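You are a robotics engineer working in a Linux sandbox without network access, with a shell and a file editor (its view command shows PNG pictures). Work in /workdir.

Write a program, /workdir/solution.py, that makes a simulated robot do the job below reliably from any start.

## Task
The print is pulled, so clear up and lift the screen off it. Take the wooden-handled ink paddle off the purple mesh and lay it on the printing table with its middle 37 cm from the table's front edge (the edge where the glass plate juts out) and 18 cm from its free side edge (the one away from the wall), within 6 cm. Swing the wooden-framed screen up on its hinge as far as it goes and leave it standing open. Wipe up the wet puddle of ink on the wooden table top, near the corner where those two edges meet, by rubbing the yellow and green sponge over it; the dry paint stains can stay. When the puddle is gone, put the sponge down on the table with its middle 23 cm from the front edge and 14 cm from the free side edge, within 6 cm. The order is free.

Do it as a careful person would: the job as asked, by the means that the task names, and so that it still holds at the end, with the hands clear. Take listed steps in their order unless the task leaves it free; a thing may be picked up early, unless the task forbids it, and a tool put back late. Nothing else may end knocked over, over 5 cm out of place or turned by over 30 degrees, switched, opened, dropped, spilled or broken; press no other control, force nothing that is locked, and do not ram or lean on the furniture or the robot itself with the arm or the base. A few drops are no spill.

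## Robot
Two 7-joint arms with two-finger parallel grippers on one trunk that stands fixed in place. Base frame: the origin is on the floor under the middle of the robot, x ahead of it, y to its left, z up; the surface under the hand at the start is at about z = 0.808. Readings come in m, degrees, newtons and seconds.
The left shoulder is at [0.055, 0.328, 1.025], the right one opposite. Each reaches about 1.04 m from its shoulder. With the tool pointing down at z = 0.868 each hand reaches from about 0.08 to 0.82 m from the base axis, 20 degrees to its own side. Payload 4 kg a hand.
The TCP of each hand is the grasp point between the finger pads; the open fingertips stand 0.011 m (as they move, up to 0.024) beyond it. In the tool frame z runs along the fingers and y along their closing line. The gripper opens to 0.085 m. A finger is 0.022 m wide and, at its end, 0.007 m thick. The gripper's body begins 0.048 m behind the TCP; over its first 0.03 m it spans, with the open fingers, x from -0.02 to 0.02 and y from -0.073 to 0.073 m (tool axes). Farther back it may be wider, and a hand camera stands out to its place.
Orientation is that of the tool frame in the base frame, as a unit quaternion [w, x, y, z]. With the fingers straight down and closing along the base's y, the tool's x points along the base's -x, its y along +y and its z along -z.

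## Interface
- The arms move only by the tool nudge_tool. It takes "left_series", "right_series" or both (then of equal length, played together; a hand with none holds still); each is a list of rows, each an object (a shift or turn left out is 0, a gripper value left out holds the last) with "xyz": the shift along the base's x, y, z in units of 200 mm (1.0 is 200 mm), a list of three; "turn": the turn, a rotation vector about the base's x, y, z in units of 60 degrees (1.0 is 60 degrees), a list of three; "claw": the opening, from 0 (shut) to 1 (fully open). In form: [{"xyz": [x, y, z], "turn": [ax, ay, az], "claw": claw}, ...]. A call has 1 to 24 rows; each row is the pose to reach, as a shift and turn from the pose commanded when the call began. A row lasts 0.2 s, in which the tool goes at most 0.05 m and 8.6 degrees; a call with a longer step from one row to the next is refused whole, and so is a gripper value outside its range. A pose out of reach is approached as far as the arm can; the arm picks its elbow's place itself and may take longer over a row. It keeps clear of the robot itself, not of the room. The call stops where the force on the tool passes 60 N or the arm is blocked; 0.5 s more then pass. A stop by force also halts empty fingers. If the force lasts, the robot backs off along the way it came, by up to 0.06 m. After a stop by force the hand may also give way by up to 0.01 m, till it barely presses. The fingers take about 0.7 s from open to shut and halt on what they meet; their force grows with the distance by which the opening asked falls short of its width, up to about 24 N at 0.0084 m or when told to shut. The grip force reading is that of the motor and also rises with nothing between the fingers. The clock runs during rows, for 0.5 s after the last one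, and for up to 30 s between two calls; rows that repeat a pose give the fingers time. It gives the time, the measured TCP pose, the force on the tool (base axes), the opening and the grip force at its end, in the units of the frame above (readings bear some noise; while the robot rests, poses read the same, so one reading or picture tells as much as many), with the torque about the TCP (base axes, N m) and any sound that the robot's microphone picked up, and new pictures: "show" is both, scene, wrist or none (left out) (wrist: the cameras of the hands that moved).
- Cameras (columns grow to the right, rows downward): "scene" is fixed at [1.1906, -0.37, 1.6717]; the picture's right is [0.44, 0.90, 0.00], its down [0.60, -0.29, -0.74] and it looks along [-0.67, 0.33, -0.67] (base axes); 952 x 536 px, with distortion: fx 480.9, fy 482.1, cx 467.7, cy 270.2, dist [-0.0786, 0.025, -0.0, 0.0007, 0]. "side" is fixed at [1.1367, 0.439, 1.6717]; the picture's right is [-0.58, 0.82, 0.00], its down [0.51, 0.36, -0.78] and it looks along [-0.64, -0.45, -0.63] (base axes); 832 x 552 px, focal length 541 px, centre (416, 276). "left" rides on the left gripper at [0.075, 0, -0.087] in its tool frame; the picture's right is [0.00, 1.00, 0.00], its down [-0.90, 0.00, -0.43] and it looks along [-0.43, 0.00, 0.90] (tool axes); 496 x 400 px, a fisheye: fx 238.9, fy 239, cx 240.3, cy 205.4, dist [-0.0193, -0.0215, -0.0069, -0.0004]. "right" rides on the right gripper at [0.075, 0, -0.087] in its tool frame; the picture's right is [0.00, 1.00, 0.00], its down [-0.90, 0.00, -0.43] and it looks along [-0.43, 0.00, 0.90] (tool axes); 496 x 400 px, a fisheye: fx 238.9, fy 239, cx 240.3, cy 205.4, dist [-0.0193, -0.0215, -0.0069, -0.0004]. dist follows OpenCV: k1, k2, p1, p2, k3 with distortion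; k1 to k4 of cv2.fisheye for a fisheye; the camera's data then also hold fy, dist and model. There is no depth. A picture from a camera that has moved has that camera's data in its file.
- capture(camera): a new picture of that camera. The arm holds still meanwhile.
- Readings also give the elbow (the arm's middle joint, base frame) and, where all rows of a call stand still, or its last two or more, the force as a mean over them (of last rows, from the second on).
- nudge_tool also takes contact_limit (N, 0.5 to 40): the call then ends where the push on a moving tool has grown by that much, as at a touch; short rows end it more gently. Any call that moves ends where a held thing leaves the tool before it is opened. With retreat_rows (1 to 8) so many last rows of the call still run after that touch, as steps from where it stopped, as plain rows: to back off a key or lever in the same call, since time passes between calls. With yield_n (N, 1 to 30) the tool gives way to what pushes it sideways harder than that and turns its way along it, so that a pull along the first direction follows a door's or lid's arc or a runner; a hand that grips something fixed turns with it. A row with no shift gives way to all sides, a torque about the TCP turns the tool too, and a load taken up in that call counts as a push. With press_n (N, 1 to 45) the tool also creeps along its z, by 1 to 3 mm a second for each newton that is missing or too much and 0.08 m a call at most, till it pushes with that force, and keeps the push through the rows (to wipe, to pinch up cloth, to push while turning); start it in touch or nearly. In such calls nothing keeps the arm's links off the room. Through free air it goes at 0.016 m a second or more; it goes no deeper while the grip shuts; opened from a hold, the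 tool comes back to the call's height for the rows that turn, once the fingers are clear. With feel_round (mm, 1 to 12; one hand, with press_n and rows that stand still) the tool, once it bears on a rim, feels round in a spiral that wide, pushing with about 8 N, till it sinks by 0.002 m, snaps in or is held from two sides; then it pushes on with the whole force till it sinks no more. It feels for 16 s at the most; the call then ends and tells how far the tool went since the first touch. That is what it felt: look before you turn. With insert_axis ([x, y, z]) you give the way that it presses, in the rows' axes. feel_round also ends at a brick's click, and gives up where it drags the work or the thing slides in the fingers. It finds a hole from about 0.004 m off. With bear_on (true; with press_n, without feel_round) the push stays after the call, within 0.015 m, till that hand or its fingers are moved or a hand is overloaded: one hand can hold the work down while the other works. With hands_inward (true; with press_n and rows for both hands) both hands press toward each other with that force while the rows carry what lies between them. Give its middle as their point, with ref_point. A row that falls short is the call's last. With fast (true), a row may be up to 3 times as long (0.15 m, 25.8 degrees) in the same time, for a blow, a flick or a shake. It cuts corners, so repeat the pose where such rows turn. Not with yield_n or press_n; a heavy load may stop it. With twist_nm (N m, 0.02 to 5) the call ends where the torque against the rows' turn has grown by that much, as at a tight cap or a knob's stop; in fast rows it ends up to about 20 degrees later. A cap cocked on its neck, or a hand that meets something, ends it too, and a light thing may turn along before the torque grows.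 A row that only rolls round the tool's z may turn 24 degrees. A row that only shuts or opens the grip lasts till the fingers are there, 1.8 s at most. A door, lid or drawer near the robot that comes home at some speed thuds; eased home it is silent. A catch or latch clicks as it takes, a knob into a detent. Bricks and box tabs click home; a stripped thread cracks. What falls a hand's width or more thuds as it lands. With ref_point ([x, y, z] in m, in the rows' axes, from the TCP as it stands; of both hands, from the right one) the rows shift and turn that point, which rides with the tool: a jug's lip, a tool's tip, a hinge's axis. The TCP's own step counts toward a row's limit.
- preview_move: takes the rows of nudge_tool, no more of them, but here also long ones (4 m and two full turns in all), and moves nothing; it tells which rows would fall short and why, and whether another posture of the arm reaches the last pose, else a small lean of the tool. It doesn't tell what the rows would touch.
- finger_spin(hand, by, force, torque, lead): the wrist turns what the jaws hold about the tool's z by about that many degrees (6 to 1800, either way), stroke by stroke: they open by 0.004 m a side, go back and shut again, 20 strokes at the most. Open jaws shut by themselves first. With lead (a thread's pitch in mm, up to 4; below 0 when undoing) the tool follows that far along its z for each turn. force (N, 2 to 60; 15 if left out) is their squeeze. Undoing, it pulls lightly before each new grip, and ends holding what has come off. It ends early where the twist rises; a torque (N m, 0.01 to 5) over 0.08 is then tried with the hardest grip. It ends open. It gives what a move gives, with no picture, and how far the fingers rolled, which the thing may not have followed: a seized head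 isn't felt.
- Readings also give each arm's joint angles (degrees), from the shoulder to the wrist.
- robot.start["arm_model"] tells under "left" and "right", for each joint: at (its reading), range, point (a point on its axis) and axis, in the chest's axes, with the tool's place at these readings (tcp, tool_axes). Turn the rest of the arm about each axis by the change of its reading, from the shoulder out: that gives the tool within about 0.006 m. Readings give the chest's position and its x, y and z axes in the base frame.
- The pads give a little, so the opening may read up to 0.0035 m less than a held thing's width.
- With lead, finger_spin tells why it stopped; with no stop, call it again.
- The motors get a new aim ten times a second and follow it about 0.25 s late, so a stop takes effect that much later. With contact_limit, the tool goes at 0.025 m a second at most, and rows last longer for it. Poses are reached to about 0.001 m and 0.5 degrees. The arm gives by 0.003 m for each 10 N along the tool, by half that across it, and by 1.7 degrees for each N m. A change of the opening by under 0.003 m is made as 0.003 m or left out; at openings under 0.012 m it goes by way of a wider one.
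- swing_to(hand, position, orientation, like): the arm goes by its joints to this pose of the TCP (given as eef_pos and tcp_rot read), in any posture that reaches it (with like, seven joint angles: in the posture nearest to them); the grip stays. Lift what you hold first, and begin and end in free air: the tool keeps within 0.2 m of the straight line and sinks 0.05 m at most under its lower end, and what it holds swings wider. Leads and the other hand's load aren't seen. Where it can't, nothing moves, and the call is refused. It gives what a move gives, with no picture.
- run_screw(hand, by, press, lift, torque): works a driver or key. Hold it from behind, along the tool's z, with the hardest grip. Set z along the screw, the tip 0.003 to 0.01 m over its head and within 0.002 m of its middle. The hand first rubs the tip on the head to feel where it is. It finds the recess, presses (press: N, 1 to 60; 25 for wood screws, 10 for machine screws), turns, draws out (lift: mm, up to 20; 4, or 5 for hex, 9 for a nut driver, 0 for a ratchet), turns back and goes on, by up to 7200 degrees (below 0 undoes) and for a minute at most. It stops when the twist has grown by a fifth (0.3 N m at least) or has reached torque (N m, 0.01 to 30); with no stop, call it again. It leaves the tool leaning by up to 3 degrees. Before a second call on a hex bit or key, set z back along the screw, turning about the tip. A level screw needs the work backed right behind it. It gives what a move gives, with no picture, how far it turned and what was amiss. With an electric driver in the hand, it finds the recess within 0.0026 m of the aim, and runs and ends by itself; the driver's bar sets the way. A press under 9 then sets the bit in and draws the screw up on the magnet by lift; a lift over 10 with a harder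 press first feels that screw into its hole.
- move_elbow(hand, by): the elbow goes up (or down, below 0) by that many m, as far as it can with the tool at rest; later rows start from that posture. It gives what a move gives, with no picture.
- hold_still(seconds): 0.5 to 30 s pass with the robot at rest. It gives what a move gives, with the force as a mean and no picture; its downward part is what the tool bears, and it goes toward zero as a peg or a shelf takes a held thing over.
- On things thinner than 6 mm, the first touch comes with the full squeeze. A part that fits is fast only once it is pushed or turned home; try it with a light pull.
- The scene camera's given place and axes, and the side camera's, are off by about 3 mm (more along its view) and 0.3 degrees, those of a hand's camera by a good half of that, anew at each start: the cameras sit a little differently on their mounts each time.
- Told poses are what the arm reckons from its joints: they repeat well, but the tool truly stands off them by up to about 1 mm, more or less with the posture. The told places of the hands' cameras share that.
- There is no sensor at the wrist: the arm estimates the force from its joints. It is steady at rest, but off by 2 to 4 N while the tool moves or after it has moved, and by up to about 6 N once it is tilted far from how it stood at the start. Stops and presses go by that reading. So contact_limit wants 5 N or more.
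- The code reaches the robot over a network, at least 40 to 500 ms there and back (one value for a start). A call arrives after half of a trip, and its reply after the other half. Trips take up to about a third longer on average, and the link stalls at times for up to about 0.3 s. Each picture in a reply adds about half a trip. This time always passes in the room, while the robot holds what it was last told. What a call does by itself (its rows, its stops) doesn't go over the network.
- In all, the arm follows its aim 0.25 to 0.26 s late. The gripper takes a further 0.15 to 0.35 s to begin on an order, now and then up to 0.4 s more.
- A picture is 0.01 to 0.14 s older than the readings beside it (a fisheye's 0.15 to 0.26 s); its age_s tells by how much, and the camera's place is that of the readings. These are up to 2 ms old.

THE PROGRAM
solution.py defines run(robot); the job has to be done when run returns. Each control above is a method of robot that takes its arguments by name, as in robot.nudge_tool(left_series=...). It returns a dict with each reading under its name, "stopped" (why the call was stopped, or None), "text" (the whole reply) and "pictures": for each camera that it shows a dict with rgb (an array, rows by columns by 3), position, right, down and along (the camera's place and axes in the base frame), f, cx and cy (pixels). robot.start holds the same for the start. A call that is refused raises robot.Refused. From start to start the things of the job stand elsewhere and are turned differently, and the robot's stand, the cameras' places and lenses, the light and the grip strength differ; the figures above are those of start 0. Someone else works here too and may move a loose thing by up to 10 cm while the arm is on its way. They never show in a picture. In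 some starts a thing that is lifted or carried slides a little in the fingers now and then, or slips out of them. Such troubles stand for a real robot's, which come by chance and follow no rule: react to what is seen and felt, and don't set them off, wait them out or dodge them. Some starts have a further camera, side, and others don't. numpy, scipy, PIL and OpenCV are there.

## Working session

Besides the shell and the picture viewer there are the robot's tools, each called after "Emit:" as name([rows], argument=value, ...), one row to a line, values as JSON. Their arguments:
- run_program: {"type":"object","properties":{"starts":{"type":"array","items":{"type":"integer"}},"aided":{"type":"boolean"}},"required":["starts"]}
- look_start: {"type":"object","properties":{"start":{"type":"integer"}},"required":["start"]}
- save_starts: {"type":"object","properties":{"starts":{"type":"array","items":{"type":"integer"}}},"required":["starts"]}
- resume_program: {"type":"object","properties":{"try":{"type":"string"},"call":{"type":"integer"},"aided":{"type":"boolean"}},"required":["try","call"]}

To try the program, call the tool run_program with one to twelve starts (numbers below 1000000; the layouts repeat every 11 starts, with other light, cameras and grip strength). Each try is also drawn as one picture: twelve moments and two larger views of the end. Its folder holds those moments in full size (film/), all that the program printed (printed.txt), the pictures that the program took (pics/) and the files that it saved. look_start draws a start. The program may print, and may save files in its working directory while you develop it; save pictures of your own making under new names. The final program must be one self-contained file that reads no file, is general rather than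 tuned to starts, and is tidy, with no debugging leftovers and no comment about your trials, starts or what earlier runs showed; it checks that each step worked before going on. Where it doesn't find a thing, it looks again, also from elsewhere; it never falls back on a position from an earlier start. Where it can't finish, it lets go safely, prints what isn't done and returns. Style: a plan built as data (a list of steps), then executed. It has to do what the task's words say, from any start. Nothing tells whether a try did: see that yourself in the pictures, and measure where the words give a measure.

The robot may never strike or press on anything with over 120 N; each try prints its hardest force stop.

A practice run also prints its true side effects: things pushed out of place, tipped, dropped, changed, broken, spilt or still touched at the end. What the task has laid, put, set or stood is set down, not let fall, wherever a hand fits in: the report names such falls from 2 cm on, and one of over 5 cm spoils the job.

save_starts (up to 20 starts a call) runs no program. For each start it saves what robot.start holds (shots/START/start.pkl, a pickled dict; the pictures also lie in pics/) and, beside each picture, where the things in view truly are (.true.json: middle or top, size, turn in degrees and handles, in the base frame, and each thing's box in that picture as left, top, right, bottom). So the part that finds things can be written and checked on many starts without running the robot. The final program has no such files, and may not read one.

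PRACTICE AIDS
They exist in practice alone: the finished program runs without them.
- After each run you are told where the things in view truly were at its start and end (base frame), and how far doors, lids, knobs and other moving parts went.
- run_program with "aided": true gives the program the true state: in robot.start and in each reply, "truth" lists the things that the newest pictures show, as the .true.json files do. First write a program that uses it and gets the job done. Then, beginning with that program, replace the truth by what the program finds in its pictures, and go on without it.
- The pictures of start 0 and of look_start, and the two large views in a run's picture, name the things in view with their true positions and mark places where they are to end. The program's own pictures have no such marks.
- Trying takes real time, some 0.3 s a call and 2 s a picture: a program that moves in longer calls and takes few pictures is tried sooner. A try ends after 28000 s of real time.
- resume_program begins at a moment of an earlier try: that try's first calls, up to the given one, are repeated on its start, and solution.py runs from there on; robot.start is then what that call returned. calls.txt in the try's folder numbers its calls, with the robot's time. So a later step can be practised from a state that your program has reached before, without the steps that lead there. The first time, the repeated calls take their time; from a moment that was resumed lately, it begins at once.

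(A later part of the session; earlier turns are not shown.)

```bash
cd /workdir && cat src/a_head.py src/b_see.py
```

```text
"""Clears up a screen-printing table: wipes the ink puddle, puts the sponge and the
ink paddle in their places and swings the screen open.

Positions are in table coordinates: the origin lies on the floor under the corner where
the front edge meets the free side edge, x runs to the back, y off the free side, z up.
Lengths are in metres, angles in degrees and forces in newtons.
"""
from collections import namedtuple
from contextlib import suppress
from itertools import product

import cv2
import numpy as np
from scipy import ndimage
from scipy.spatial.transform import Rotation

# The job: where the middles of the things are to end.
PADDLE_GOAL = (0.37, -0.18)
SPONGE_GOAL = (0.23, -0.14)
GOAL_TOLERANCE = 0.035

# The furniture.
TABLE_Z = 0.800
MESH_Z = 0.810
BAR_TOP_Z = 0.842
BAR_WIDTH = 0.042
HINGE_Z = 0.832
HINGE_FROM_CORNER = (0.615, -0.620)
FRONT_BAR_RADIUS = 0.624
BACK_BAR_RADIUS = 0.057
SIDE_BAR_OFFSET = 0.239

# The hands.
SHOULDERS = {"left": (0.055, 0.328, 1.025), "right": (0.055, -0.328, 1.025)}
WRIST_TO_TCP = 0.3095
WRIST_REACH = (0.30, 0.712)
FULL_OPENING = 0.085
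ELBOW_UP = (5, 15, 0, 85, 0, 55, 0)
REACHING_SIDEWAYS = (-10, 45, 0, 120, 90, -90, 0)

# How things are handled.
HOVER = 0.10
TOUCH_FORCE = 8
STOP_FORCE = 8
CARRY_CLEARANCE = 0.012
DRAG_OPENING = 0.014
DRAG_DEPTH = 0.006
RUBBING_STEP = 0.0065
RUBBING_AREA = ((0.05, -0.30), (0.36, -0.04))
HANDOVER_ANGLE = 15

UP = np.array([0.0, 0.0, 1.0])


class Trouble(Exception):
    """A step went wrong in a way that another attempt may mend."""


# ---------------------------------------------------------------- geometry

class Pose(namedtuple("Pose", "p r")):
    """A place and an orientation; a * b is b, given in the frame of a."""

    def __mul__(self, other):
        return Pose(self.apply(other.p), self.r * other.r)

    def apply(self, points):
        return np.asarray(points, float) @ self.r.as_matrix().T + self.p

    def inverse(self):
        return Pose(-self.r.inv().apply(self.p), self.r.inv())

    def shifted(self, shift):
        return Pose(self.p + shift, self.r)

    def backed(self, distance):
        return self.shifted(-distance * self.r.apply(UP))

    def near(self, other, distance, degrees):
        turn = np.degrees((self.r * other.r.inv()).magnitude())
        return np.linalg.norm(self.p - other.p) < distance and turn < degrees

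    @property
    def yaw(self):
        x, y, _ = self.r.apply([1.0, 0.0, 0.0])
        return np.degrees(np.arctan2(y, x))


def about(axis, degrees):
    return Rotation.from_euler(axis, degrees, degrees=True)


def level(x, y, z=0.0, yaw=0.0):
    return Pose(np.array([x, y, z], float), about("z", yaw))


def tool(position, yaw, tilt=0.0):
    """Fingers down, the camera toward yaw, the fingertips swung that way by tilt."""
    return Pose(np.array(position, float), about("z", yaw) * about("y", -tilt) * about("x", 180))


def wrap(degrees):
    return (degrees + 180) % 360 - 180


def span(low, high, step):
    return np.arange(low, high + step / 2, step)


def fingertip_reach(opening):
    """How far the fingertips stand beyond the TCP."""
    return np.sqrt(0.057 ** 2 - (opening / 2 - 0.005) ** 2) - 0.0328


def gripper_blocks(opening):
    """Corners of the convex blocks that make up a gripper, in its tool frame."""
    half, tip = opening / 2, fingertip_reach(opening)
    slices = [[(0.020, -0.035, 0.035, -0.052), (0.038, -0.038, 0.038, -0.075)]]
    for side in (-1, 1):
        slices.append([(0.011, side * half, side * (half + 0.008), tip),
                       (0.011, side * half, side * (half + 0.015), tip - 0.038)])
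        slices.append([(0.016, side * half, side * (half + 0.030), tip - 0.044),
                       (0.020, side * 0.010, side * 0.073, -0.060)])
    return [np.array([(x, y, z) for depth, *ys, z in block for x in (-depth, depth) for y in ys])
            for block in slices]


def gripper_points(opening):
    """Points all over a gripper, in its tool frame."""
    shares = np.linspace(0, 1, 4)[:, None, None, None]
    return np.concatenate([(shares * block + (1 - shares) * block[:, None]).reshape(-1, 3)
                           for block in gripper_blocks(opening)])


def grid(xs, ys, z):
    x, y = np.meshgrid(xs, ys, indexing="ij")
    return np.stack([x, y, np.full_like(x, z)], -1)


def underside_points(size):
    return grid(np.linspace(-0.5, 0.5, 15) * size[0], np.linspace(-0.5, 0.5, 3) * size[1], 0).reshape(-1, 3)


def interpolate(start, path, step, turn_step):
    """Poses from start through those of path, no farther apart than the steps."""
    poses = []
    for end in path:
        shift, turn = end.p - start.p, (end.r * start.r.inv()).as_rotvec(degrees=True)
        count = int(np.ceil(max(np.linalg.norm(shift) / step, np.linalg.norm(turn) / turn_step, 1)))
        poses += [Pose(start.p + share * shift, Rotation.from_rotvec(share * turn, degrees=True) * start.r)
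                  for share in np.arange(1, count + 1) / count]
        start = end
    return poses


class Bench:
    """The printing table, the screen that is hinged to it and the loose things last seen there."""

    def __init__(self, corner, hinge):
        self.corner = corner
        self.hinge = np.array([*hinge, HINGE_Z])
        self.things = {}

    def shoulder(self, hand):
        return self.corner.inverse().apply(SHOULDERS[hand])

    def screen(self, angle):
        """The screen's own frame, with its origin on the hinge, at an opening angle."""
        return Pose(self.hinge, about("y", angle))

    def depth_in_screen(self, points):
        """How far points lie inside the middle line of the shut screen's bars."""
        radius = self.hinge[0] - points[..., 0]
        sideways = SIDE_BAR_OFFSET - abs(points[..., 1] - self.hinge[1])
        return np.minimum(np.minimum(FRONT_BAR_RADIUS - radius, radius - BACK_BAR_RADIUS), sideways)

    def floor(self, points):
        """Height of the mesh or the table top under points."""
        return np.where(self.depth_in_screen(points) > 0, MESH_Z, TABLE_Z)

    def height(self, points, handled, margin):
        """Like floor, but with the bars and all things except the handled one, widened by margin."""
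        on_bar = abs(self.depth_in_screen(points)) < BAR_WIDTH / 2 + margin
        height = np.where(on_bar, BAR_TOP_Z, self.floor(points))
        for kind, lying in self.things.items():
            if kind is not handled:
                over = (abs(lying.inverse().apply(points)[..., :2]) < np.array(kind.size[:2]) / 2 + margin).all(-1)
                height = np.where(over, np.maximum(height, lying.p[2] + kind.size[2]), height)
        return height

    def rise_needed(self, points, handled, margin):
        """How far points must go up so that none lies in anything; below 0 if they are clear."""
        return (self.height(points, handled, margin) - points[..., 2]).max()

    def resting(self, kind, x, y, yaw):
        """The pose of the underside of a thing that lies there, perhaps with one end on a bar."""
        along = np.linspace(-0.5, 0.5, 45) * kind.size[0]
        ground = self.height(level(x, y, 0, yaw).apply(np.outer(along, [1, 0, 0])), kind, -0.008)
        slopes = np.array(sorted(span(-0.5, 0.5, 0.02), key=abs))
        middles = (ground - np.outer(slopes, along)).max(axis=1)
        best = np.argmin(middles.round(4))
        pitch = -np.degrees(np.arctan(slopes[best]))
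        return Pose(np.array([x, y, middles[best]]), about("z", yaw) * about("y", pitch))


# ---------------------------------------------------------------- pictures

class View:
    """One picture; for a hand's camera, the hand's own fingers are masked out."""

    def __init__(self, picture, hand_pose=None, opening=None):
        self.camera = picture
        self.axes = np.array([picture[name] for name in ("right", "down", "along")], float)
        self.rgb = np.array(picture["rgb"], np.float32)
        if hand_pose is not None:
            fingers = np.zeros(self.rgb.shape[:2], np.uint8)
            for block in gripper_blocks(min(opening, FULL_OPENING)):
                pixels = np.stack(self.project(hand_pose.apply(block))[:2], -1)
                cv2.fillConvexPoly(fingers, cv2.convexHull(pixels.astype(np.int32)), 1)
            self.rgb[cv2.dilate(fingers, np.ones((9, 9), np.uint8)) > 0] = np.nan

    def project(self, points):
        """Columns and rows of base-frame points, and whether the lens takes them in."""
        camera = self.camera
        x, y, z = np.moveaxis((points - np.array(camera["position"])) @ self.axes.T, -1, 0)
        k = camera.get("dist")
        if camera.get("model") == "fisheye":
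            radius = np.hypot(x, y) + 1e-12
            angle = np.arctan2(radius, z)
            scale = angle * np.polyval([*k[::-1], 1], angle ** 2) / radius
            x, y, visible = x * scale, y * scale, angle < 1.0
        else:
            x, y = x / np.maximum(z, 0.01), y / np.maximum(z, 0.01)
            r2 = x * x + y * y
            visible = r2 < 2.0
            if k is not None:
                scale = np.polyval([k[4], k[1], k[0], 1], r2)
                x, y = (x * scale + 2 * k[2] * x * y + k[3] * (r2 + 2 * x * x),
                        y * scale + 2 * k[3] * x * y + k[2] * (r2 + 2 * y * y))
        return camera["f"] * x + camera["cx"], camera.get("fy", camera["f"]) * y + camera["cy"], visible

    def sample(self, points):
        """Colours at a grid of base-frame points; NaN where they are not seen."""
        columns, rows, visible = self.project(points)
        columns, rows = (np.where(visible, c, -9).astype(np.float32) for c in (columns, rows))
        return cv2.remap(self.rgb, columns, rows, cv2.INTER_LINEAR, borderValue=(np.nan,) * 3)


def known_mean(values, axis=0):
    """The mean of what is not NaN; NaN where nothing is."""
    count = np.isfinite(values).sum(axis)
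    return np.where(count > 0, np.nansum(values, axis) / np.maximum(count, 1), np.nan)


def colour_maps(views, points, *colours):
    """For each colour measure, its mean over the views at a grid of base-frame points."""
    samples = [np.moveaxis(view.sample(points), -1, 0) for view in views]
    return [known_mean(np.array([colour(*rgb) for rgb in samples])) for colour in colours]


def box_mean(image, step, xs, ys):
    """At each cell, the mean over a box of offsets from it; unseen cells count as zero."""
    (i0, i1), (j0, j1) = (np.round(np.array(ends) / step).astype(int) for ends in (xs, ys))
    pad = int(max(abs(i0), abs(i1), abs(j0), abs(j1)))
    sums = cv2.integral(np.pad(np.nan_to_num(image).astype(float), pad))
    rows, columns = image.shape

    def at(i, j):
        return sums[pad + i:pad + i + rows, pad + j:pad + j + columns]

    total = at(i1 + 1, j1 + 1) - at(i0, j1 + 1) - at(i1 + 1, j0) + at(i0, j0)
    return total / ((i1 - i0 + 1) * (j1 - j0 + 1))


def peak(image):
    return np.unravel_index(np.argmax(image), image.shape)


def brown(r, g, b):
    return np.clip((r - b) / (r + g + b + 30) / 0.1, -0.3, 1.0)


def purple(r, g, b):
    return np.clip(np.minimum(b - g - 12, 3 * (r - g + 6)) / 16, 0.0, 1.0)


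def orange(r, g, b):
    return np.maximum(np.minimum(r - g, g - b), 0)


def wooden(r, g, b):
    return np.clip(((np.minimum(r, 1.3 * g) - b) / (r + 20) - 0.17) / 0.06, -1.0, 1.0)


def pale(r, g, b):
    return np.minimum(r, g)


def green(r, g, b):
    return np.clip((np.minimum(g - r, 1.5 * (g - b)) / (g + 20) - 0.12) / 0.05, -1.0, 1.0)


def red(r, g, b):
    return (r - g - 1.5 * np.maximum(g - b, 0)) / (r + 20)


# ---------------------------------------------------------------- finding the furniture

MESH_SEEN = 0.3


def find_table_corner(views):
    """The table's frame in the base frame, from where the brown top ends; None if unseen."""
    step, best = 0.004, (0.2, None)
    for yaw in span(-12, 12, 2):
        points = level(0, 0, 0, yaw).apply(grid(span(0.1, 1.2, step), span(-0.6, 0.8, step), TABLE_Z))
        top, tint = colour_maps(views, points, brown, purple)
        side = (box_mean(top, step, (0, 0.4), (-0.04, 0))
                - box_mean(top, step, (0, 0.4), (step, 0.04)))
        front = (box_mean(top, step, (0, 0.04), (-0.33, 0))
                 - box_mean(top, step, (-0.04, -step), (-0.33, 0)))
        mesh = box_mean(tint, step, (0.15, 0.5), (-0.48, -0.44))
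        score = np.sqrt(np.maximum(side, 0) * np.maximum(front, 0)) * (mesh > MESH_SEEN)
        if score.max() > best[0]:
            best = score.max(), level(*points[peak(score)][:2], 0, yaw)
    find_table_corner.score = best[0]  # DEBUG
    return best[1]


def bar_evidence(views, frame, along, across, axis):
    """For each offset across, how clearly both top edges of a bar show around it."""
    step, half = across[1] - across[0], BAR_WIDTH / 2
    wide = span(across[0] - BAR_WIDTH, across[-1] + BAR_WIDTH, step)
    points = frame.apply(grid(*((wide, along) if axis == 0 else (along, wide)), BAR_TOP_Z))
    evidence = np.zeros(len(across))
    for view in views:
        change = ndimage.gaussian_filter1d(view.sample(points), 0.0012 / step, axis, order=1)
        edges = np.nan_to_num(np.linalg.norm(known_mean(change, 1 - axis), axis=-1))
        evidence += np.sqrt(np.interp(across - half, wide, edges) * np.interp(across + half, wide, edges))
    return evidence


def find_bench(overviews, close_views):
    """The table and the shut screen; None unless both are seen."""
    corner = find_table_corner(overviews)
    if corner is None:
        return None
    hinge_x, hinge_y = HINGE_FROM_CORNER
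    offsets, fits = span(-0.02, 0.02, 0.0005), []
    for yaw in span(-3, 3, 0.25):
        frame = corner * level(hinge_x - FRONT_BAR_RADIUS, hinge_y, 0, yaw)
        front = bar_evidence(close_views, frame, span(-0.2, 0.2, 0.004), offsets, 0)
        sides = sum(bar_evidence(close_views, frame, span(0.04, 0.5, 0.004), offsets + y, 1)
                    for y in (-SIDE_BAR_OFFSET, SIDE_BAR_OFFSET))
        hinge = frame * level(offsets[front.argmax()] + FRONT_BAR_RADIUS, offsets[sides.argmax()])
        fits.append((front.max() + sides.max(), hinge))
    hinge = max(fits, key=lambda fit: fit[0])[1]
    corner = Pose(corner.p, hinge.r)
    bench = Bench(corner, corner.inverse().apply(hinge.p)[:2])
    return bench if mesh_evidence(overviews, bench, 0) > MESH_SEEN else None


def mesh_evidence(views, bench, angle):
    """How purple the two side strips of the mesh look if the screen stands at this angle."""
    strips = np.concatenate([span(-0.19, -0.16, 0.005), span(0.14, 0.18, 0.005)])
    mesh = grid(span(-0.45, -0.12, 0.005), strips, MESH_Z - HINGE_Z)
    tint, = colour_maps(views, (bench.corner * bench.screen(angle)).apply(mesh), purple)
    return np.nan_to_num(known_mean(tint.ravel()))


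def find_screen_angle(views, bench):
    """How far the screen stands open; None if its mesh is not seen."""
    angles = span(0, 90, 1)
    evidence = np.array([mesh_evidence(views, bench, angle) for angle in angles])
    evidence = ndimage.uniform_filter1d(evidence, 5, mode="nearest")
    find_screen_angle.ev = evidence  # DEBUG
    return angles[evidence.argmax()] if evidence.max() > MESH_SEEN else None


# ---------------------------------------------------------------- finding loose things

def ridge(image, step, half_width, contrast):
    """Near 1 where a strip along x, this wide, stands out from both of its sides."""
    seen = np.isfinite(image)

    def strip(low, high):
        share = box_mean(seen, step, (-0.004, 0.004), (low, high))
        mean = box_mean(image, step, (-0.004, 0.004), (low, high)) / np.maximum(share, 0.01)
        return np.where(share > 0.5, mean, np.nan)

    inner, outer = half_width + 0.002, half_width + 0.009
    rise = strip(0.002 - half_width, half_width - 0.002) - np.maximum(strip(inner, outer), strip(-outer, -inner))
    return rise / (abs(rise) + contrast)


def paddle_score(views_at, step):
    """How well each cell fits the middle of a paddle whose blade points along x."""
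    tint, light, wood = views_at(orange, pale, wooden)
    wood = box_mean(wood, step, (-0.004, 0.004), (-0.006, 0.006))
    handle = np.minimum(np.maximum(ridge(tint, step, 0.010, 10), ridge(light, step, 0.010, 15)), wood)
    blade = np.minimum(ridge(light, step, 0.018, 20), 0.5 - wood)
    return (0.65 * box_mean(handle, step, (-0.11, 0.03), (0, 0))
            + 0.35 * box_mean(blade, step, (0.04, 0.11), (0, 0)))


def sponge_score(views_at, step):
    """How well each cell fits the middle of the sponge's green face, its length along x."""
    face, = views_at(green)
    return box_mean(face, step, (-0.045, 0.045), (-0.03, 0.03))


# grip_points lie along the length; openings are for the approach, widest first; squeeze is the
# opening asked while holding; held is the range in which the opening then reads; tip_gap is how
# far the fingertips stay above what the thing lies on.
Kind = namedtuple("Kind", "name size symmetry score least_score grip_points openings squeeze held tip_gap tilts")
PADDLE = Kind("ink paddle", (0.22, 0.036, 0.012), 360, paddle_score, 0.3,
              (-0.01, 0.01, -0.035, -0.06, -0.085), (0.05, 0.036), 0.0, (0.012, 0.030), 0.0025, (0, 15, 25, 35, 42))
SPONGE = Kind("sponge", (0.09, 0.06, 0.032), 180, sponge_score, 0.45,
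              (0.0, -0.012, 0.012), (0.085, 0.075), 0.04, (0.0409, 0.065), 0.008, (0, 15, 30))


def best_fit(views, bench, kind, around, radius, yaws, step, top_height):
    """The best (score, x, y, yaw) for a thing whose middle is within radius of a place."""
    offsets = span(-1, 1, step / (radius + 0.6 * kind.size[0])) * (radius + 0.6 * kind.size[0])
    fits = []
    for yaw in yaws:
        points = level(*around, 0, yaw).apply(grid(offsets, offsets, 0))
        points[..., 2] = top_height(points)
        in_base = bench.corner.apply(points)
        score = kind.score(lambda *colours: colour_maps(views, in_base, *colours), step)
        x, y = points[..., 0], points[..., 1]
        allowed = (np.hypot(x - around[0], y - around[1]) <= radius) & (x > -0.03) & (x < 0.56) & (y < 0) & (y > -0.87)
        score = np.where(allowed, score, -1)
        fits.append((score.max(), *points[peak(score)][:2], yaw))
    return max(fits)


def find_thing(views, bench, kind, around=(0.27, -0.43), radius=0.5):
    """The resting pose of a loose thing on the table or the screen; None if it is not seen."""
    thickness = kind.size[2]
    _, x, y, yaw = best_fit(views, bench, kind, around, radius, np.arange(0, kind.symmetry, 6), 0.004,
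                            lambda points: bench.floor(points) + thickness)
    for radius in (0.03, 0.008):
        lying = bench.resting(kind, x, y, yaw)
        normal = lying.r.apply(UP)
        score, x, y, yaw = best_fit(
            views, bench, kind, (x, y), radius, yaw + np.linspace(-200, 200, 9) * radius, 0.001,
            lambda points: lying.p[2] + thickness - (points - lying.p)[..., :2] @ normal[:2] / normal[2])
    find_thing.score = score  # DEBUG
    return bench.resting(kind, x, y, yaw) if score > kind.least_score else None


class Ink:
    """Tells wet red ink from dry red stains on the front part of the table."""

    STEP = 0.002
    LEAST_PUDDLE, LEAST_TRACE, LARGEST_STAIN = 12e-4, 0.5e-4, 7e-4

    def __init__(self, bench):
        self.bench = bench
        self.points = grid(span(0.004, 0.4, self.STEP), span(-0.355, -0.004, self.STEP), TABLE_Z)
        self.watched = None
        self.wet = None

    def grown(self, mask, distance):
        return ndimage.distance_transform_edt(~mask) * self.STEP <= distance

    def redness(self, views):
        """The most that any view shows, as glare can whiten wet ink in one of them."""
        maps = [colour_maps([view], self.bench.corner.apply(self.points), red)[0] for view in views]
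        return ndimage.gaussian_filter(np.nan_to_num(maps).max(axis=0), 0.7)

    def patches(self, mask, least_area):
        labels, count = ndimage.label(mask)
        patches = (labels == label for label in range(1, count + 1))
        return [patch for patch in patches if patch.sum() * self.STEP ** 2 >= least_area]

    def find_puddle(self, views):
        """Takes the largest red patch as the puddle and the other red spots as dry stains."""
        redness = self.redness(views)
        puddle = max(self.patches(redness > 0.25, self.LEAST_PUDDLE), key=np.sum, default=None)
        if puddle is not None:
            stains = (redness > 0.2) & ~self.grown(puddle, 0.008)
            self.watched = self.grown(puddle, 0.09) & ~self.grown(stains, 0.006) | puddle
            self.wet = puddle
        return puddle is not None

    def update(self, views, just_rubbed=False):
        """Notes what is still red; a small patch that a rub has not changed is a dry stain."""
        wet = np.zeros_like(self.wet)
        for patch in self.patches((self.redness(views) > 0.25) & self.watched, self.LEAST_TRACE):
            before = self.wet & self.grown(patch, 0.01)
            unchanged = (patch & before).sum() > 0.5 * (patch | before).sum()
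            if just_rubbed and unchanged and patch.sum() * self.STEP ** 2 < self.LARGEST_STAIN:
                self.watched &= ~self.grown(patch, 0.006)
            else:
                wet |= patch
        self.wet = wet

    def extent(self):
        """The middle and the half widths of the box round the wet ink."""
        spots = self.points[self.wet][:, :2]
        return (spots.max(0) + spots.min(0)) / 2, np.ptp(spots, axis=0) / 2
```

```bash
cd /workdir && cat src/c_move.py
```

```text
# ---------------------------------------------------------------- moving a hand

class Hand:
    """One arm. Its poses are given in frame, which is the table's once that has been found."""

    def __init__(self, robot, name):
        self.robot, self.name = robot, name
        self.frame = level(0, 0)
        self.note(robot.start)
        self.aim = self.measured

    def note(self, reply):
        w, x, y, z = reply[f"{self.name}_tcp_rot"]
        self.measured = Pose(np.array(reply[f"{self.name}_eef_pos"], float), Rotation.from_quat([x, y, z, w]))
        self.opening = reply[f"{self.name}_grip_width"]
        self.force = np.array(reply[f"{self.name}_wrist_force"], float)
        self.joints = np.array(reply[f"{self.name}_joint angles"], float)
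        self.reply = reply  # DEBUG

    @property
    def pose(self):
        return self.frame.inverse() * self.measured

    def series(self, poses, **claw):
        rows = [{"xyz": ((pose.p - self.aim.p) / 0.2).tolist(),
                 "turn": ((pose.r * self.aim.r.inv()).as_rotvec(degrees=True) / 60).tolist(), **claw}
                for pose in poses]
        return {f"{self.name}_series": rows}

    def can_follow(self, path):
        reply = self.robot.preview_move(**self.series([self.frame * pose for pose in path]))
        if "would fall short" in reply["text"]: log("preview", reply["text"][:300])  # DEBUG
        return "would fall short" not in reply["text"]

    def try_move(self, path, step=0.04, opening=None, in_touch=False, **limits):
        """Moves through the poses of path; returns why it ended early, or None."""
        claw = {} if opening is None else {"claw": opening / FULL_OPENING}
        poses = interpolate(self.aim, [self.frame * pose for pose in path], step, 7.5)
        poses.append(poses[-1])
        for first in range(0, len(poses), 24):
            part = poses[first:first + 24]
            reply = self.robot.nudge_tool(**self.series(part, **claw), **limits)
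            self.note(reply)
            trouble = reply["stopped"] or (None if self.measured.near(part[-1], 0.01, 4) else "out of reach")
            self.aim = part[-1] if in_touch and not trouble else self.measured
            log(self.name, "move", self.pose.p.round(3), "F", self.force, "w", self.opening, reply[self.name + "_finger_force"], self.joints.round().astype(int), trouble, reply.get("sound", ""), level=1 if trouble or reply.get("sound") else 2)  # DEBUG
            if trouble:
                return trouble
        return None

    def move(self, path, **options):
        trouble = self.try_move(path, **options)
        if trouble:
            raise Trouble(f"{self.name} hand: {trouble}")

    def grip(self, opening):
        self.note(self.robot.nudge_tool(**{f"{self.name}_series": [{"claw": opening / FULL_OPENING}]}))
        log(self.name, "grip", opening, self.opening, self.reply[self.name + "_finger_force"], "F", self.force, level=1)  # DEBUG

    def swing(self, pose, posture):
        goal = self.frame * pose
        x, y, z, w = goal.r.as_quat().tolist()
        self.note(self.robot.swing_to(hand=self.name, position=goal.p.tolist(), orientation=[w, x, y, z],
                                      like=list(posture)))
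        self.aim = self.measured
        log(self.name, "swing", self.joints.round().astype(int), self.reply["stopped"], level=1)  # DEBUG
        if not self.measured.near(goal, 0.01, 4):
            raise Trouble(f"{self.name} hand: did not arrive")

    def go_to(self, pose, opening=FULL_OPENING):
        """Goes to a pose in free air and ends with the elbow up."""
        elbow_up = abs(self.joints[2]) < 45 and abs(self.joints[6]) < 150
        if elbow_up and not self.pose.near(pose, 0.005, 2):
            self.try_move([pose], opening=opening)
        if abs(self.joints[2]) > 25 or not self.pose.near(pose, 0.005, 2):
            self.swing(pose, ELBOW_UP)
        if abs(self.opening - opening) > 0.005:
            self.grip(opening)

    def look(self):
        return View(self.robot.capture(camera=self.name)["pictures"][self.name], self.measured, self.opening)


# ---------------------------------------------------------------- choosing grasps

Grasp = namedtuple("Grasp", "cost pose opening")
Transfer = namedtuple("Transfer", "hand grasp target")
Destination = namedtuple("Destination", "hand spot tool_yaws")


def in_reach(bench, hand, pose):
    distance = np.linalg.norm(pose.backed(WRIST_TO_TCP).p - bench.shoulder(hand))
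    return WRIST_REACH[0] < distance < WRIST_REACH[1]


def bearing(start, end):
    return np.degrees(np.arctan2(end[1] - start[1], end[0] - start[0]))


def with_tips_at(point, yaw, tilt, opening):
    """The tool pose that puts the fingertips over a point, their lowest edge at its height."""
    lowest_edge = 0.011 * np.sin(np.radians(tilt))
    return tool(point + lowest_edge * UP, yaw, tilt).backed(fingertip_reach(opening))


def grasps(bench, hand, kind, lying):
    """The grasps across a lying thing that the hand reaches without touching anything else."""
    outward = bearing(bench.shoulder(hand), lying.p)
    closed = kind.held[0]
    for along, flip, tilt, opening in product(kind.grip_points, (0, 180), kind.tilts, kind.openings):
        point, yaw = lying.apply([along, 0, 0]), lying.yaw + flip
        aside = abs(wrap(yaw - outward))
        if aside > 115:
            continue
        pose = with_tips_at(point, yaw, tilt, closed)
        hand_points = np.concatenate([gripper_points(opening), gripper_points(closed)])
        rise = max(bench.rise_needed(pose.apply(hand_points), kind, 0.005) + kind.tip_gap, -0.008)
        pose = pose.shifted(rise * UP)
        if rise < kind.tip_gap + 0.002 and in_reach(bench, hand, pose):
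            cost = tilt / 30 + abs(along) / 0.04 + (aside / 100) ** 2 + 2 * kind.openings.index(opening)
            yield Grasp(cost, pose, opening)


def transfers(bench, hand, kind, lying, destination):
    """The ways to bring a thing to a destination with one grasp, the best first."""
    found = []
    height = bench.floor(np.array(destination.spot))
    for grasp in grasps(bench, hand.name, kind, lying):
        hold = lying.inverse() * grasp.pose
        hand_points = hold.apply(gripper_points(grasp.opening))
        points = np.concatenate([underside_points(kind.size), hand_points])
        for rank, yaw in enumerate(destination.tool_yaws):
            target = level(*destination.spot, height, yaw - hold.yaw)
            target = target.shifted(max(height + 0.001 - target.apply(hand_points)[:, 2].min(), 0) * UP)
            fits = bench.rise_needed(target.apply(points), kind, 0.01) < 0.001
            if fits and in_reach(bench, hand.name, target * hold):
                found.append((grasp.cost + rank / 2, Transfer(hand, grasp, target)))
                break
    return [transfer for _, transfer in sorted(found, key=lambda entry: entry[0])]


def drag_strokes(bench, hand, kind, lying, spot):
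    """Pairs of tool poses: fingertips pressed on a thing's top, then drawn toward a spot."""
    for tilt, along in product((15, 30, 42), kind.grip_points):
        point = lying.apply([along, 0, kind.size[2] - DRAG_DEPTH])
        start = with_tips_at(point, bearing(bench.shoulder(hand), point), tilt, DRAG_OPENING)
        pull = np.array([*(spot - point[:2]), 0])
        end = start.shifted(pull * min(1, 0.15 / (np.linalg.norm(pull) + 1e-6)))
        track = interpolate(start, [start, end], 0.02, 90)
        if all(in_reach(bench, hand, pose) and
               bench.rise_needed(pose.apply(gripper_points(DRAG_OPENING)), kind, 0.004) < 0 for pose in track):
            yield start, end


def spiral(middle, half_widths):
    """Places for the sponge's middle: once round the ink's rim, then inward, gathering it up."""
    radii = np.clip(half_widths + (0.004, 0.012), 0.02, 0.09)
    turns = np.linspace(0, max(2.0, radii.max() / 0.024), 200)
    shrink = np.clip((turns[-1] - turns) / (turns[-1] - 0.9), 0, 1)
    angles = 2 * np.pi * turns
    places = middle + radii * shrink[:, None] * np.stack([np.cos(angles), np.sin(angles)], -1)
    places = np.clip(places, *RUBBING_AREA)
    travelled = np.concatenate([[0], np.cumsum(np.linalg.norm(np.diff(places, axis=0), axis=1))])
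    stations = span(0, travelled[-1], RUBBING_STEP)
    return np.stack([np.interp(stations, travelled, places[:, axis]) for axis in (0, 1)], -1)


def bar_grip(bench, angle):
    """The right hand's pose on the screen's front bar."""
    return bench.screen(angle) * tool((-FRONT_BAR_RADIUS, -0.05, 0.008), -90)


def corner_push(bench, angle):
    """The left hand's pose with its shut fingertips under the screen's front left corner."""
    screen = bench.screen(angle)
    share = np.clip((angle - HANDOVER_ANGLE) / 53, 0, 1)
    pose = tool(screen.apply([0.004 - FRONT_BAR_RADIUS, SIDE_BAR_OFFSET - 0.009, MESH_Z - HINGE_Z]),
                -80 + 52 * share, 90 + 15 * share)
    normal = pose.r.inv().apply(screen.r.apply(UP))
    touching_point = [*(np.clip(5 * normal[:2], -1, 1) * (0.011, 0.007)), fingertip_reach(0)]
    return pose.shifted(-pose.r.apply(touching_point))
```

```bash
cd /workdir && cat src/d_job.py src/z_debug.py build.py
```

```text
# ---------------------------------------------------------------- the job

Load = namedtuple("Load", "hand kind hold opening")

EXPECTED_CORNER = level(0.48, 0.37)
LOOK_POSES = {"left": tool((0.03, -0.17, 1.08), 0, 25), "right": tool((0.06, -0.62, 1.12), 0, 25)}
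LOOK_SHIFTS = ((0.0, 0.0, 0.0), (0.08, 0.04, -0.03), (-0.06, -0.04, 0.06))
PARK_POSES = {"left": tool((-0.08, -0.04, 1.10), 0, 15), "right": tool((-0.15, -0.76, 1.12), 0, 0)}
INK_WATCH_POSE = tool((0.11, -0.48, 1.0), 90, 45)
SCREEN_WATCH_POSE = tool((0.15, -0.27, 1.20), -42, 90)
SPONGE_ASIDE = (0.27, -0.085, TABLE_Z + 0.015)

SPONGE_DESTINATIONS = [Destination("left", SPONGE_GOAL, (20, 0, -20, 45, -45))]
PADDLE_DESTINATIONS = [Destination("left", PADDLE_GOAL, (22, 12, 30, 0, -12)),
                       Destination("right", (0.17, -0.54), (-32, -20, -45)),
                       Destination("left", (0.17, -0.54), (-32, -45))]


class Job:
    def __init__(self, robot):
        self.robot = robot
        self.hands = {name: Hand(robot, name) for name in SHOULDERS}
        self.left, self.right = self.hands["left"], self.hands["right"]
        self.fixed_cameras = [name for name in ("scene", "side") if name in robot.start["pictures"]]
        self.bench = self.ink = self.load = self.views = None
        self.screen_moved = self.screen_at_stop = False

    # Looking.

    def fixed_views(self):
        return [View(self.robot.capture(camera=name)["pictures"][name]) for name in self.fixed_cameras]

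    def overview(self, shift=LOOK_SHIFTS[0]):
        """Pictures from both hands above the table; kept until something is touched."""
        if self.views is None or self.views[0] != shift:
            poses = {name: pose.shifted(shift) for name, pose in LOOK_POSES.items()}
            if self.screen_moved:
                poses["right"] = PARK_POSES["right"]
            for name in ("left", "right"):
                self.hands[name].go_to(poses[name])
            self.views = shift, [self.left.look(), self.right.look()]
        return self.views[1]

    def locate(self, kind):
        """Where a thing lies now; looks from other places and with other cameras if need be."""
        self.bench.things.pop(kind, None)

        def sightings():
            for shift in LOOK_SHIFTS:
                views = self.overview(shift)
                yield views
                yield from ([view] for view in views)
                yield from ([view] for view in self.fixed_views())

        for views in sightings():
            lying = find_thing(views, self.bench, kind)
            log("locate", kind.name, show(self, kind, lying))  # DEBUG
            if lying is not None:
                self.bench.things[kind] = lying
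                return lying
        raise Trouble(f"the {kind.name} is not to be seen")

    def lies_at(self, kind, spot):
        return self.load is None and np.linalg.norm(self.locate(kind).p[:2] - spot) < GOAL_TOLERANCE

    def screen_angle(self):
        self.right.go_to(PARK_POSES["right"])
        for shift in LOOK_SHIFTS:
            self.left.move([SCREEN_WATCH_POSE.shifted(shift)], opening=FULL_OPENING)
            angle = find_screen_angle([self.left.look(), *self.fixed_views()], self.bench)
            self.left.go_to(LOOK_POSES["left"])
            log("screen angle", angle, find_screen_angle.ev[::8].round(2))  # DEBUG
            if angle is not None:
                return angle
        raise Trouble("the screen is not to be seen")

    # Handling loose things.

    def make_room_for(self, hand):
        self.views = None
        other = self.right if hand is self.left else self.left
        other.go_to(PARK_POSES[other.name])

    def choose_transfer(self, kind, lying, destinations):
        for destination in destinations:
            hand = self.hands[destination.hand]
            for transfer in transfers(self.bench, hand, kind, lying, destination)[:5]:
                grasp = transfer.grasp.pose
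                release = transfer.target * lying.inverse() * grasp
                self.make_room_for(hand)
                if hand.can_follow([grasp.backed(HOVER), grasp, grasp.shifted(0.05 * UP), release]):
                    return transfer
        return None

    def look_closely(self, hand, kind, expected):
        """The thing's pose from the hand above it, since it may have been moved meanwhile."""
        lying = find_thing([hand.look()], self.bench, kind, expected.p[:2], 0.13)
        log("close", kind.name, show(self, kind, lying))  # DEBUG
        if lying is None:
            raise Trouble(f"the {kind.name} is no longer where it was")
        if kind.symmetry == 180 and abs(wrap(lying.yaw - expected.yaw)) > 90:
            lying = lying * level(0, 0, 0, 180)
        self.bench.things[kind] = lying
        return lying

    def drag(self, kind, lying, destinations):
        """Slides a thing that cannot be grasped where it lies to a handier place."""
        on_mesh = self.bench.depth_in_screen(lying.p) > 0
        destination = destinations[1 if on_mesh and len(destinations) > 1 else 0]
        hand = self.hands[destination.hand]
        self.make_room_for(hand)
        for _ in range(3):
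            start, end = next(drag_strokes(self.bench, hand.name, kind, lying, destination.spot), (None, None))
            if start is None:
                break
            if hand.pose.near(start.backed(HOVER), 0.025, 20):
                log("drag", start.p.round(3), end.p.round(3))  # DEBUG
                hand.move([start.backed(0.03)], opening=DRAG_OPENING)
                hand.try_move([start], contact_limit=7)
                hand.try_move([Pose(np.array([*end.p[:2], hand.pose.p[2]]), end.r)], step=0.012)
                hand.move([hand.pose.shifted(HOVER * UP)])
                return
            hand.move([start.backed(HOVER)], opening=FULL_OPENING)
            lying = self.look_closely(hand, kind, lying)
        raise Trouble(f"the {kind.name} is out of reach")

    def pick_up(self, kind, destinations):
        """Grasps a thing so that it can be put down at one of the destinations; returns that pose."""
        lying, last_look = self.locate(kind), None
        for _ in range(8):
            transfer = self.choose_transfer(kind, lying, destinations)
            if transfer is None:
                self.drag(kind, lying, destinations)
                lying, last_look = self.locate(kind), None
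                continue
            hand, grasp, target = transfer
            log("transfer", hand.name, "grip", (lying.inverse() * grasp.pose).p.round(3), "yaw %.0f tilt %.0f" % (grasp.pose.yaw, np.degrees(np.arccos(-grasp.pose.r.apply(UP)[2]))), grasp.opening, "->", target.p.round(3), "%.0f" % target.yaw)  # DEBUG
            hand.move([grasp.pose.backed(HOVER)], opening=grasp.opening)
            if last_look and last_look[0] is hand and last_look[1].near(lying, 0.025, 12):
                break
            last_look, lying = (hand, lying), self.look_closely(hand, kind, lying)
        else:
            raise Trouble(f"found no way to grasp the {kind.name}")
        hand.move([grasp.pose], contact_limit=TOUCH_FORCE)
        self.load = Load(hand, kind, lying.inverse() * grasp.pose, grasp.opening)
        hand.grip(kind.squeeze)
        self.check_hold()
        return target

    def check_hold(self):
        hand, kind = self.load[:2]
        if not kind.held[0] <= hand.opening <= kind.held[1]:
            raise Trouble(f"the {kind.name} is not in the hand")

    def carry(self, target):
        """Takes the held thing to just above target, close over whatever lies on the way."""
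        hand, kind, hold, _ = self.load
        start = hand.pose * hold.inverse()
        track = interpolate(start, [start, target], 0.015, 5)
        points = np.concatenate([underside_points(kind.size), hold.apply(gripper_points(hand.opening))])
        rises = np.array([self.bench.rise_needed(pose.apply(points), kind, 0.012) for pose in track])
        apart = abs(np.subtract.outer(range(len(track)), range(len(track))))
        rises = (rises - 0.012 * np.maximum(apart - 1, 0)).max(axis=1) + CARRY_CLEARANCE
        hand.move([pose.shifted(max(rise, 0) * UP) * hold for pose, rise in zip(track, rises)], step=0.02)
        self.check_hold()

    def put_down(self, target):
        hand, _, hold, _ = self.load
        hand.try_move([target.shifted(0.001 * UP) * hold], contact_limit=TOUCH_FORCE)
        self.let_go()

    def let_go(self):
        hand, opening = self.load.hand, self.load.opening
        self.load = self.views = None
        hand.grip(opening)
        hand.move([hand.pose.backed(0.04), hand.pose.backed(0.04).shifted(0.06 * UP)], step=0.02)

    def recover(self):
        """Sets down what is still held, right where it is, and lifts the hands off the work."""
        self.views = None
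        if self.load is not None:
            hand, kind, hold, _ = self.load
            if kind.held[0] <= hand.opening <= kind.held[1]:
                carried = hand.pose * hold.inverse()
                gap = -self.bench.rise_needed(carried.apply(underside_points(kind.size)), kind, 0)
                self.put_down(carried.shifted(-gap * UP))
            else:
                self.let_go()
        for hand in self.hands.values():
            if hand.pose.p[2] < 0.9:
                hand.move([hand.pose.backed(0.04), hand.pose.backed(0.04).shifted(0.06 * UP)], step=0.02)

    # The steps and their checks.

    def survey(self):
        for hand in self.hands.values():
            hand.frame = EXPECTED_CORNER
        fixed = [View(self.robot.start["pictures"][name]) for name in self.fixed_cameras]
        for shift in LOOK_SHIFTS:
            views = self.overview(shift)
            self.bench = find_bench(views + fixed, views)
            if self.bench is not None:
                break
        else:
            raise Trouble("the table and the screen are not to be seen")
        log("bench", self.bench.corner.p, self.bench.corner.yaw, self.bench.hinge)  # DEBUG
        for hand in self.hands.values():
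            hand.frame = self.bench.corner

    def bench_is_known(self):
        return self.bench is not None

    def find_puddle(self):
        ink = Ink(self.bench)
        if not any(ink.find_puddle(self.overview(shift) + self.fixed_views()) for shift in LOOK_SHIFTS):
            raise Trouble("the puddle is not to be seen")
        self.ink = ink
        log("puddle", ink.wet.sum() * 0.04, ink.extent()); dump(ink, self.views[1])  # DEBUG

    def puddle_is_known(self):
        return self.ink is not None

    def wipe(self):
        self.pick_up(SPONGE, SPONGE_DESTINATIONS)
        hand, hold = self.load.hand, self.load.hold
        for _ in range(5):
            track = [level(x, y, TABLE_Z, -hold.yaw) for x, y in spiral(*self.ink.extent())]
            self.carry(track[0])
            hand.try_move([track[0] * hold], step=0.005, in_touch=True, contact_limit=15)
            hand.move([pose * hold for pose in track], in_touch=True)
            self.carry(level(*SPONGE_ASIDE, -25 - hold.yaw))
            self.right.move([INK_WATCH_POSE])
            views = [self.right.look(), *self.fixed_views()]
            self.ink.update(views, just_rubbed=True)
            log("ink left", self.ink.wet.sum() * 0.04, self.ink.wet.any() and self.ink.extent()); dump(self.ink, views)  # DEBUG
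            if not self.ink.wet.any():
                return
        raise Trouble("ink is left after rubbing")

    def puddle_is_gone(self):
        if self.load is None and not self.ink.wet.any():
            self.ink.update(self.overview()[:1])
            log("ink check", self.ink.wet.sum() * 0.04); dump(self.ink, self.views[1])  # DEBUG
        return not self.ink.wet.any()

    def put_sponge_down(self):
        if self.load is None:
            target = self.pick_up(SPONGE, SPONGE_DESTINATIONS)
        else:
            target = level(*SPONGE_GOAL, TABLE_Z, SPONGE_DESTINATIONS[0].tool_yaws[0] - self.load.hold.yaw)
        self.carry(target)
        self.put_down(target)

    def sponge_is_in_place(self):
        return self.lies_at(SPONGE, SPONGE_GOAL)

    def move_paddle(self):
        target = self.pick_up(PADDLE, PADDLE_DESTINATIONS[:1 if self.screen_moved else None])
        self.carry(target)
        self.put_down(target)

    def paddle_is_in_place(self):
        return self.lies_at(PADDLE, PADDLE_GOAL)

    def paddle_is_off_the_screen(self):
        outline = self.locate(PADDLE).apply(underside_points(PADDLE.size))
        return (self.bench.depth_in_screen(outline) < -BAR_WIDTH / 2).all()

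    def lift_by_front_bar(self):
        """Raises the screen a little with the right hand and hands it over to the left fingertips."""
        bench, left, right = self.bench, self.left, self.right
        arc = [bar_grip(bench, angle) for angle in span(0, HANDOVER_ANGLE, 1.5)]
        right.move([arc[0].backed(0.09)], opening=0.08)
        right.move([arc[0]], contact_limit=TOUCH_FORCE)
        try:
            right.grip(0)
            if abs(right.opening - BAR_WIDTH) > 0.006:
                raise Trouble("missed the screen's front bar")
            right.move(arc, in_touch=True)
            self.reach_under_screen(HANDOVER_ANGLE)
        except Trouble:
            left.try_move([left.pose.backed(0.08)])
            right.try_move([pose for pose in arc[::-1] if pose.p[2] <= right.pose.p[2] + 0.002], in_touch=True)
            raise
        finally:
            right.grip(0.08)
            right.move([right.pose.backed(0.07), PARK_POSES["right"]])

    def reach_under_screen(self, angle):
        below = corner_push(self.bench, angle - 2)
        self.left.move([below.backed(0.08)])
        self.left.move([below], contact_limit=TOUCH_FORCE)
        self.left.move([corner_push(self.bench, angle - 0.1)], step=0.005, in_touch=True)

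    def push_to_stop(self, angle):
        """Pushes the screen on from this angle; returns the angle at which it will go no farther."""
        left, bench = self.left, self.bench
        angles = span(angle, 80, 0.25)
        track = [corner_push(bench, a) for a in angles]
        left.move([pose for pose, a in zip(track[::6], angles[::6]) if a <= max(55, angle)], in_touch=True)
        stops = []
        for _ in range(6):
            reached = np.argmin([np.linalg.norm(pose.p - left.pose.p) for pose in track])
            left.move([track[max(reached - 6, 0)]], in_touch=True)
            ending = left.try_move(track[reached::4], in_touch=True, contact_limit=STOP_FORCE)
            stops.append(angles[np.argmin([np.linalg.norm(pose.p - left.pose.p) for pose in track])])
            log("push", stops[-1], ending)  # DEBUG
            if ending in (None, "out of reach"):
                break
            if len(stops) > 1 and abs(stops[-1] - stops[-2]) < 0.6:
                return stops[-1]
        raise Trouble("did not feel the screen's stop")

    def open_screen(self):
        angle = self.screen_angle() if self.screen_moved else 0
        if angle < HANDOVER_ANGLE and not self.paddle_is_off_the_screen():
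            raise Trouble("the paddle still lies on the screen")
        self.make_room_for(self.left)
        self.left.go_to(LOOK_POSES["left"], opening=0)
        self.left.swing(corner_push(self.bench, HANDOVER_ANGLE).backed(0.1).shifted(0.05 * UP), REACHING_SIDEWAYS)
        self.screen_moved, self.screen_at_stop = True, None
        try:
            if angle < HANDOVER_ANGLE:
                angle = HANDOVER_ANGLE
                self.lift_by_front_bar()
            else:
                angle = max(angle - 10, HANDOVER_ANGLE)
                self.reach_under_screen(angle)
            self.screen_at_stop = self.push_to_stop(angle)
        finally:
            self.left.move([self.left.pose.backed(0.03), self.left.pose.backed(0.1)], step=0.015)

    def screen_stands_open(self):
        return bool(self.screen_at_stop) and abs(self.screen_angle() - self.screen_at_stop) < 10

    def stand_clear(self):
        self.recover()
        for name, hand in self.hands.items():
            hand.go_to(PARK_POSES[name])


Step = namedtuple("Step", "what act is_done needs attempts")

PLAN = [
    Step("find the table and the screen", Job.survey, Job.bench_is_known, None, 2),
    Step("find the puddle", Job.find_puddle, Job.puddle_is_known, Job.bench_is_known, 1),
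    Step("wipe up the puddle with the sponge", Job.wipe, Job.puddle_is_gone, Job.puddle_is_known, 6),
    Step("put the sponge in its place", Job.put_sponge_down, Job.sponge_is_in_place, Job.bench_is_known, 5),
    Step("lay the paddle in its place", Job.move_paddle, Job.paddle_is_in_place, Job.bench_is_known, 9),
    Step("swing the screen open", Job.open_screen, Job.screen_stands_open, Job.bench_is_known, 3),
]


def carry_out(job, step):
    """Acts until the step's check passes; returns whether it does and whether it took any action."""
    if step.needs is not None and not step.needs(job):
        return False, False
    for attempt in range(step.attempts + 1):
        try:
            if step.is_done(job):
                return True, attempt > 0
            if attempt < step.attempts:
                log("==", step.what, attempt, job.left.reply["clock"])  # DEBUG
                step.act(job)
        except (Trouble, job.robot.Refused) as trouble:
            print(f"{step.what}: {trouble}")
            with suppress(Trouble, job.robot.Refused):
                job.recover()
    return False, True


def run(robot):
    job = Job(robot)
    for _ in range(3):
        results = [carry_out(job, step) for step in PLAN]
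        if not any(acted for _, acted in results):
            break
    with suppress(Trouble, robot.Refused):
        job.stand_clear()
    undone = [step.what for step, (done, _) in zip(PLAN, results) if not done]
    print("Not done: " + "; ".join(undone) if undone else "The job is done.")


VERB = 1
_LOG = open("log.txt", "w")
_N = [0]
def log(*a, level=1):
    print(*a, file=_LOG, flush=True)
def show(job, kind, lying):
    if lying is None: return "None %.2f" % find_thing.score
    q = job.bench.corner * lying
    return "table %s base %s yaw %.1f pitch %.0f score %.2f" % (lying.p.round(3), q.p[:2].round(4), q.yaw, np.degrees(np.arccos(min(1, lying.r.apply(UP)[2]))), find_thing.score)
def dump(ink, views):
    ims = [np.nan_to_num(v.sample(ink.bench.corner.apply(ink.points))).astype("u1") for v in views]
    m = np.dstack([ink.wet * 255, ink.watched * 80, np.clip(ink.redness(views) * 500, 0, 255)]).astype("u1")
    _N[0] += 1
    cv2.imwrite("ink_%02d.png" % _N[0], np.hstack([m] + ims)[..., ::-1])
import sys,re
s=''.join(open(f'src/{n}.py').read() for n in('a_head','b_see','c_move','d_job'))
if len(sys.argv)>1 and sys.argv[1]=='final':
    s=''.join(l for l in s.splitlines(True) if '# DEBUG' not in l)
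else:
    s+=open('src/z_debug.py').read()
    if len(sys.argv)>1: s+=open(sys.argv[1]).read()
open('solution.py','w').write(s)
```

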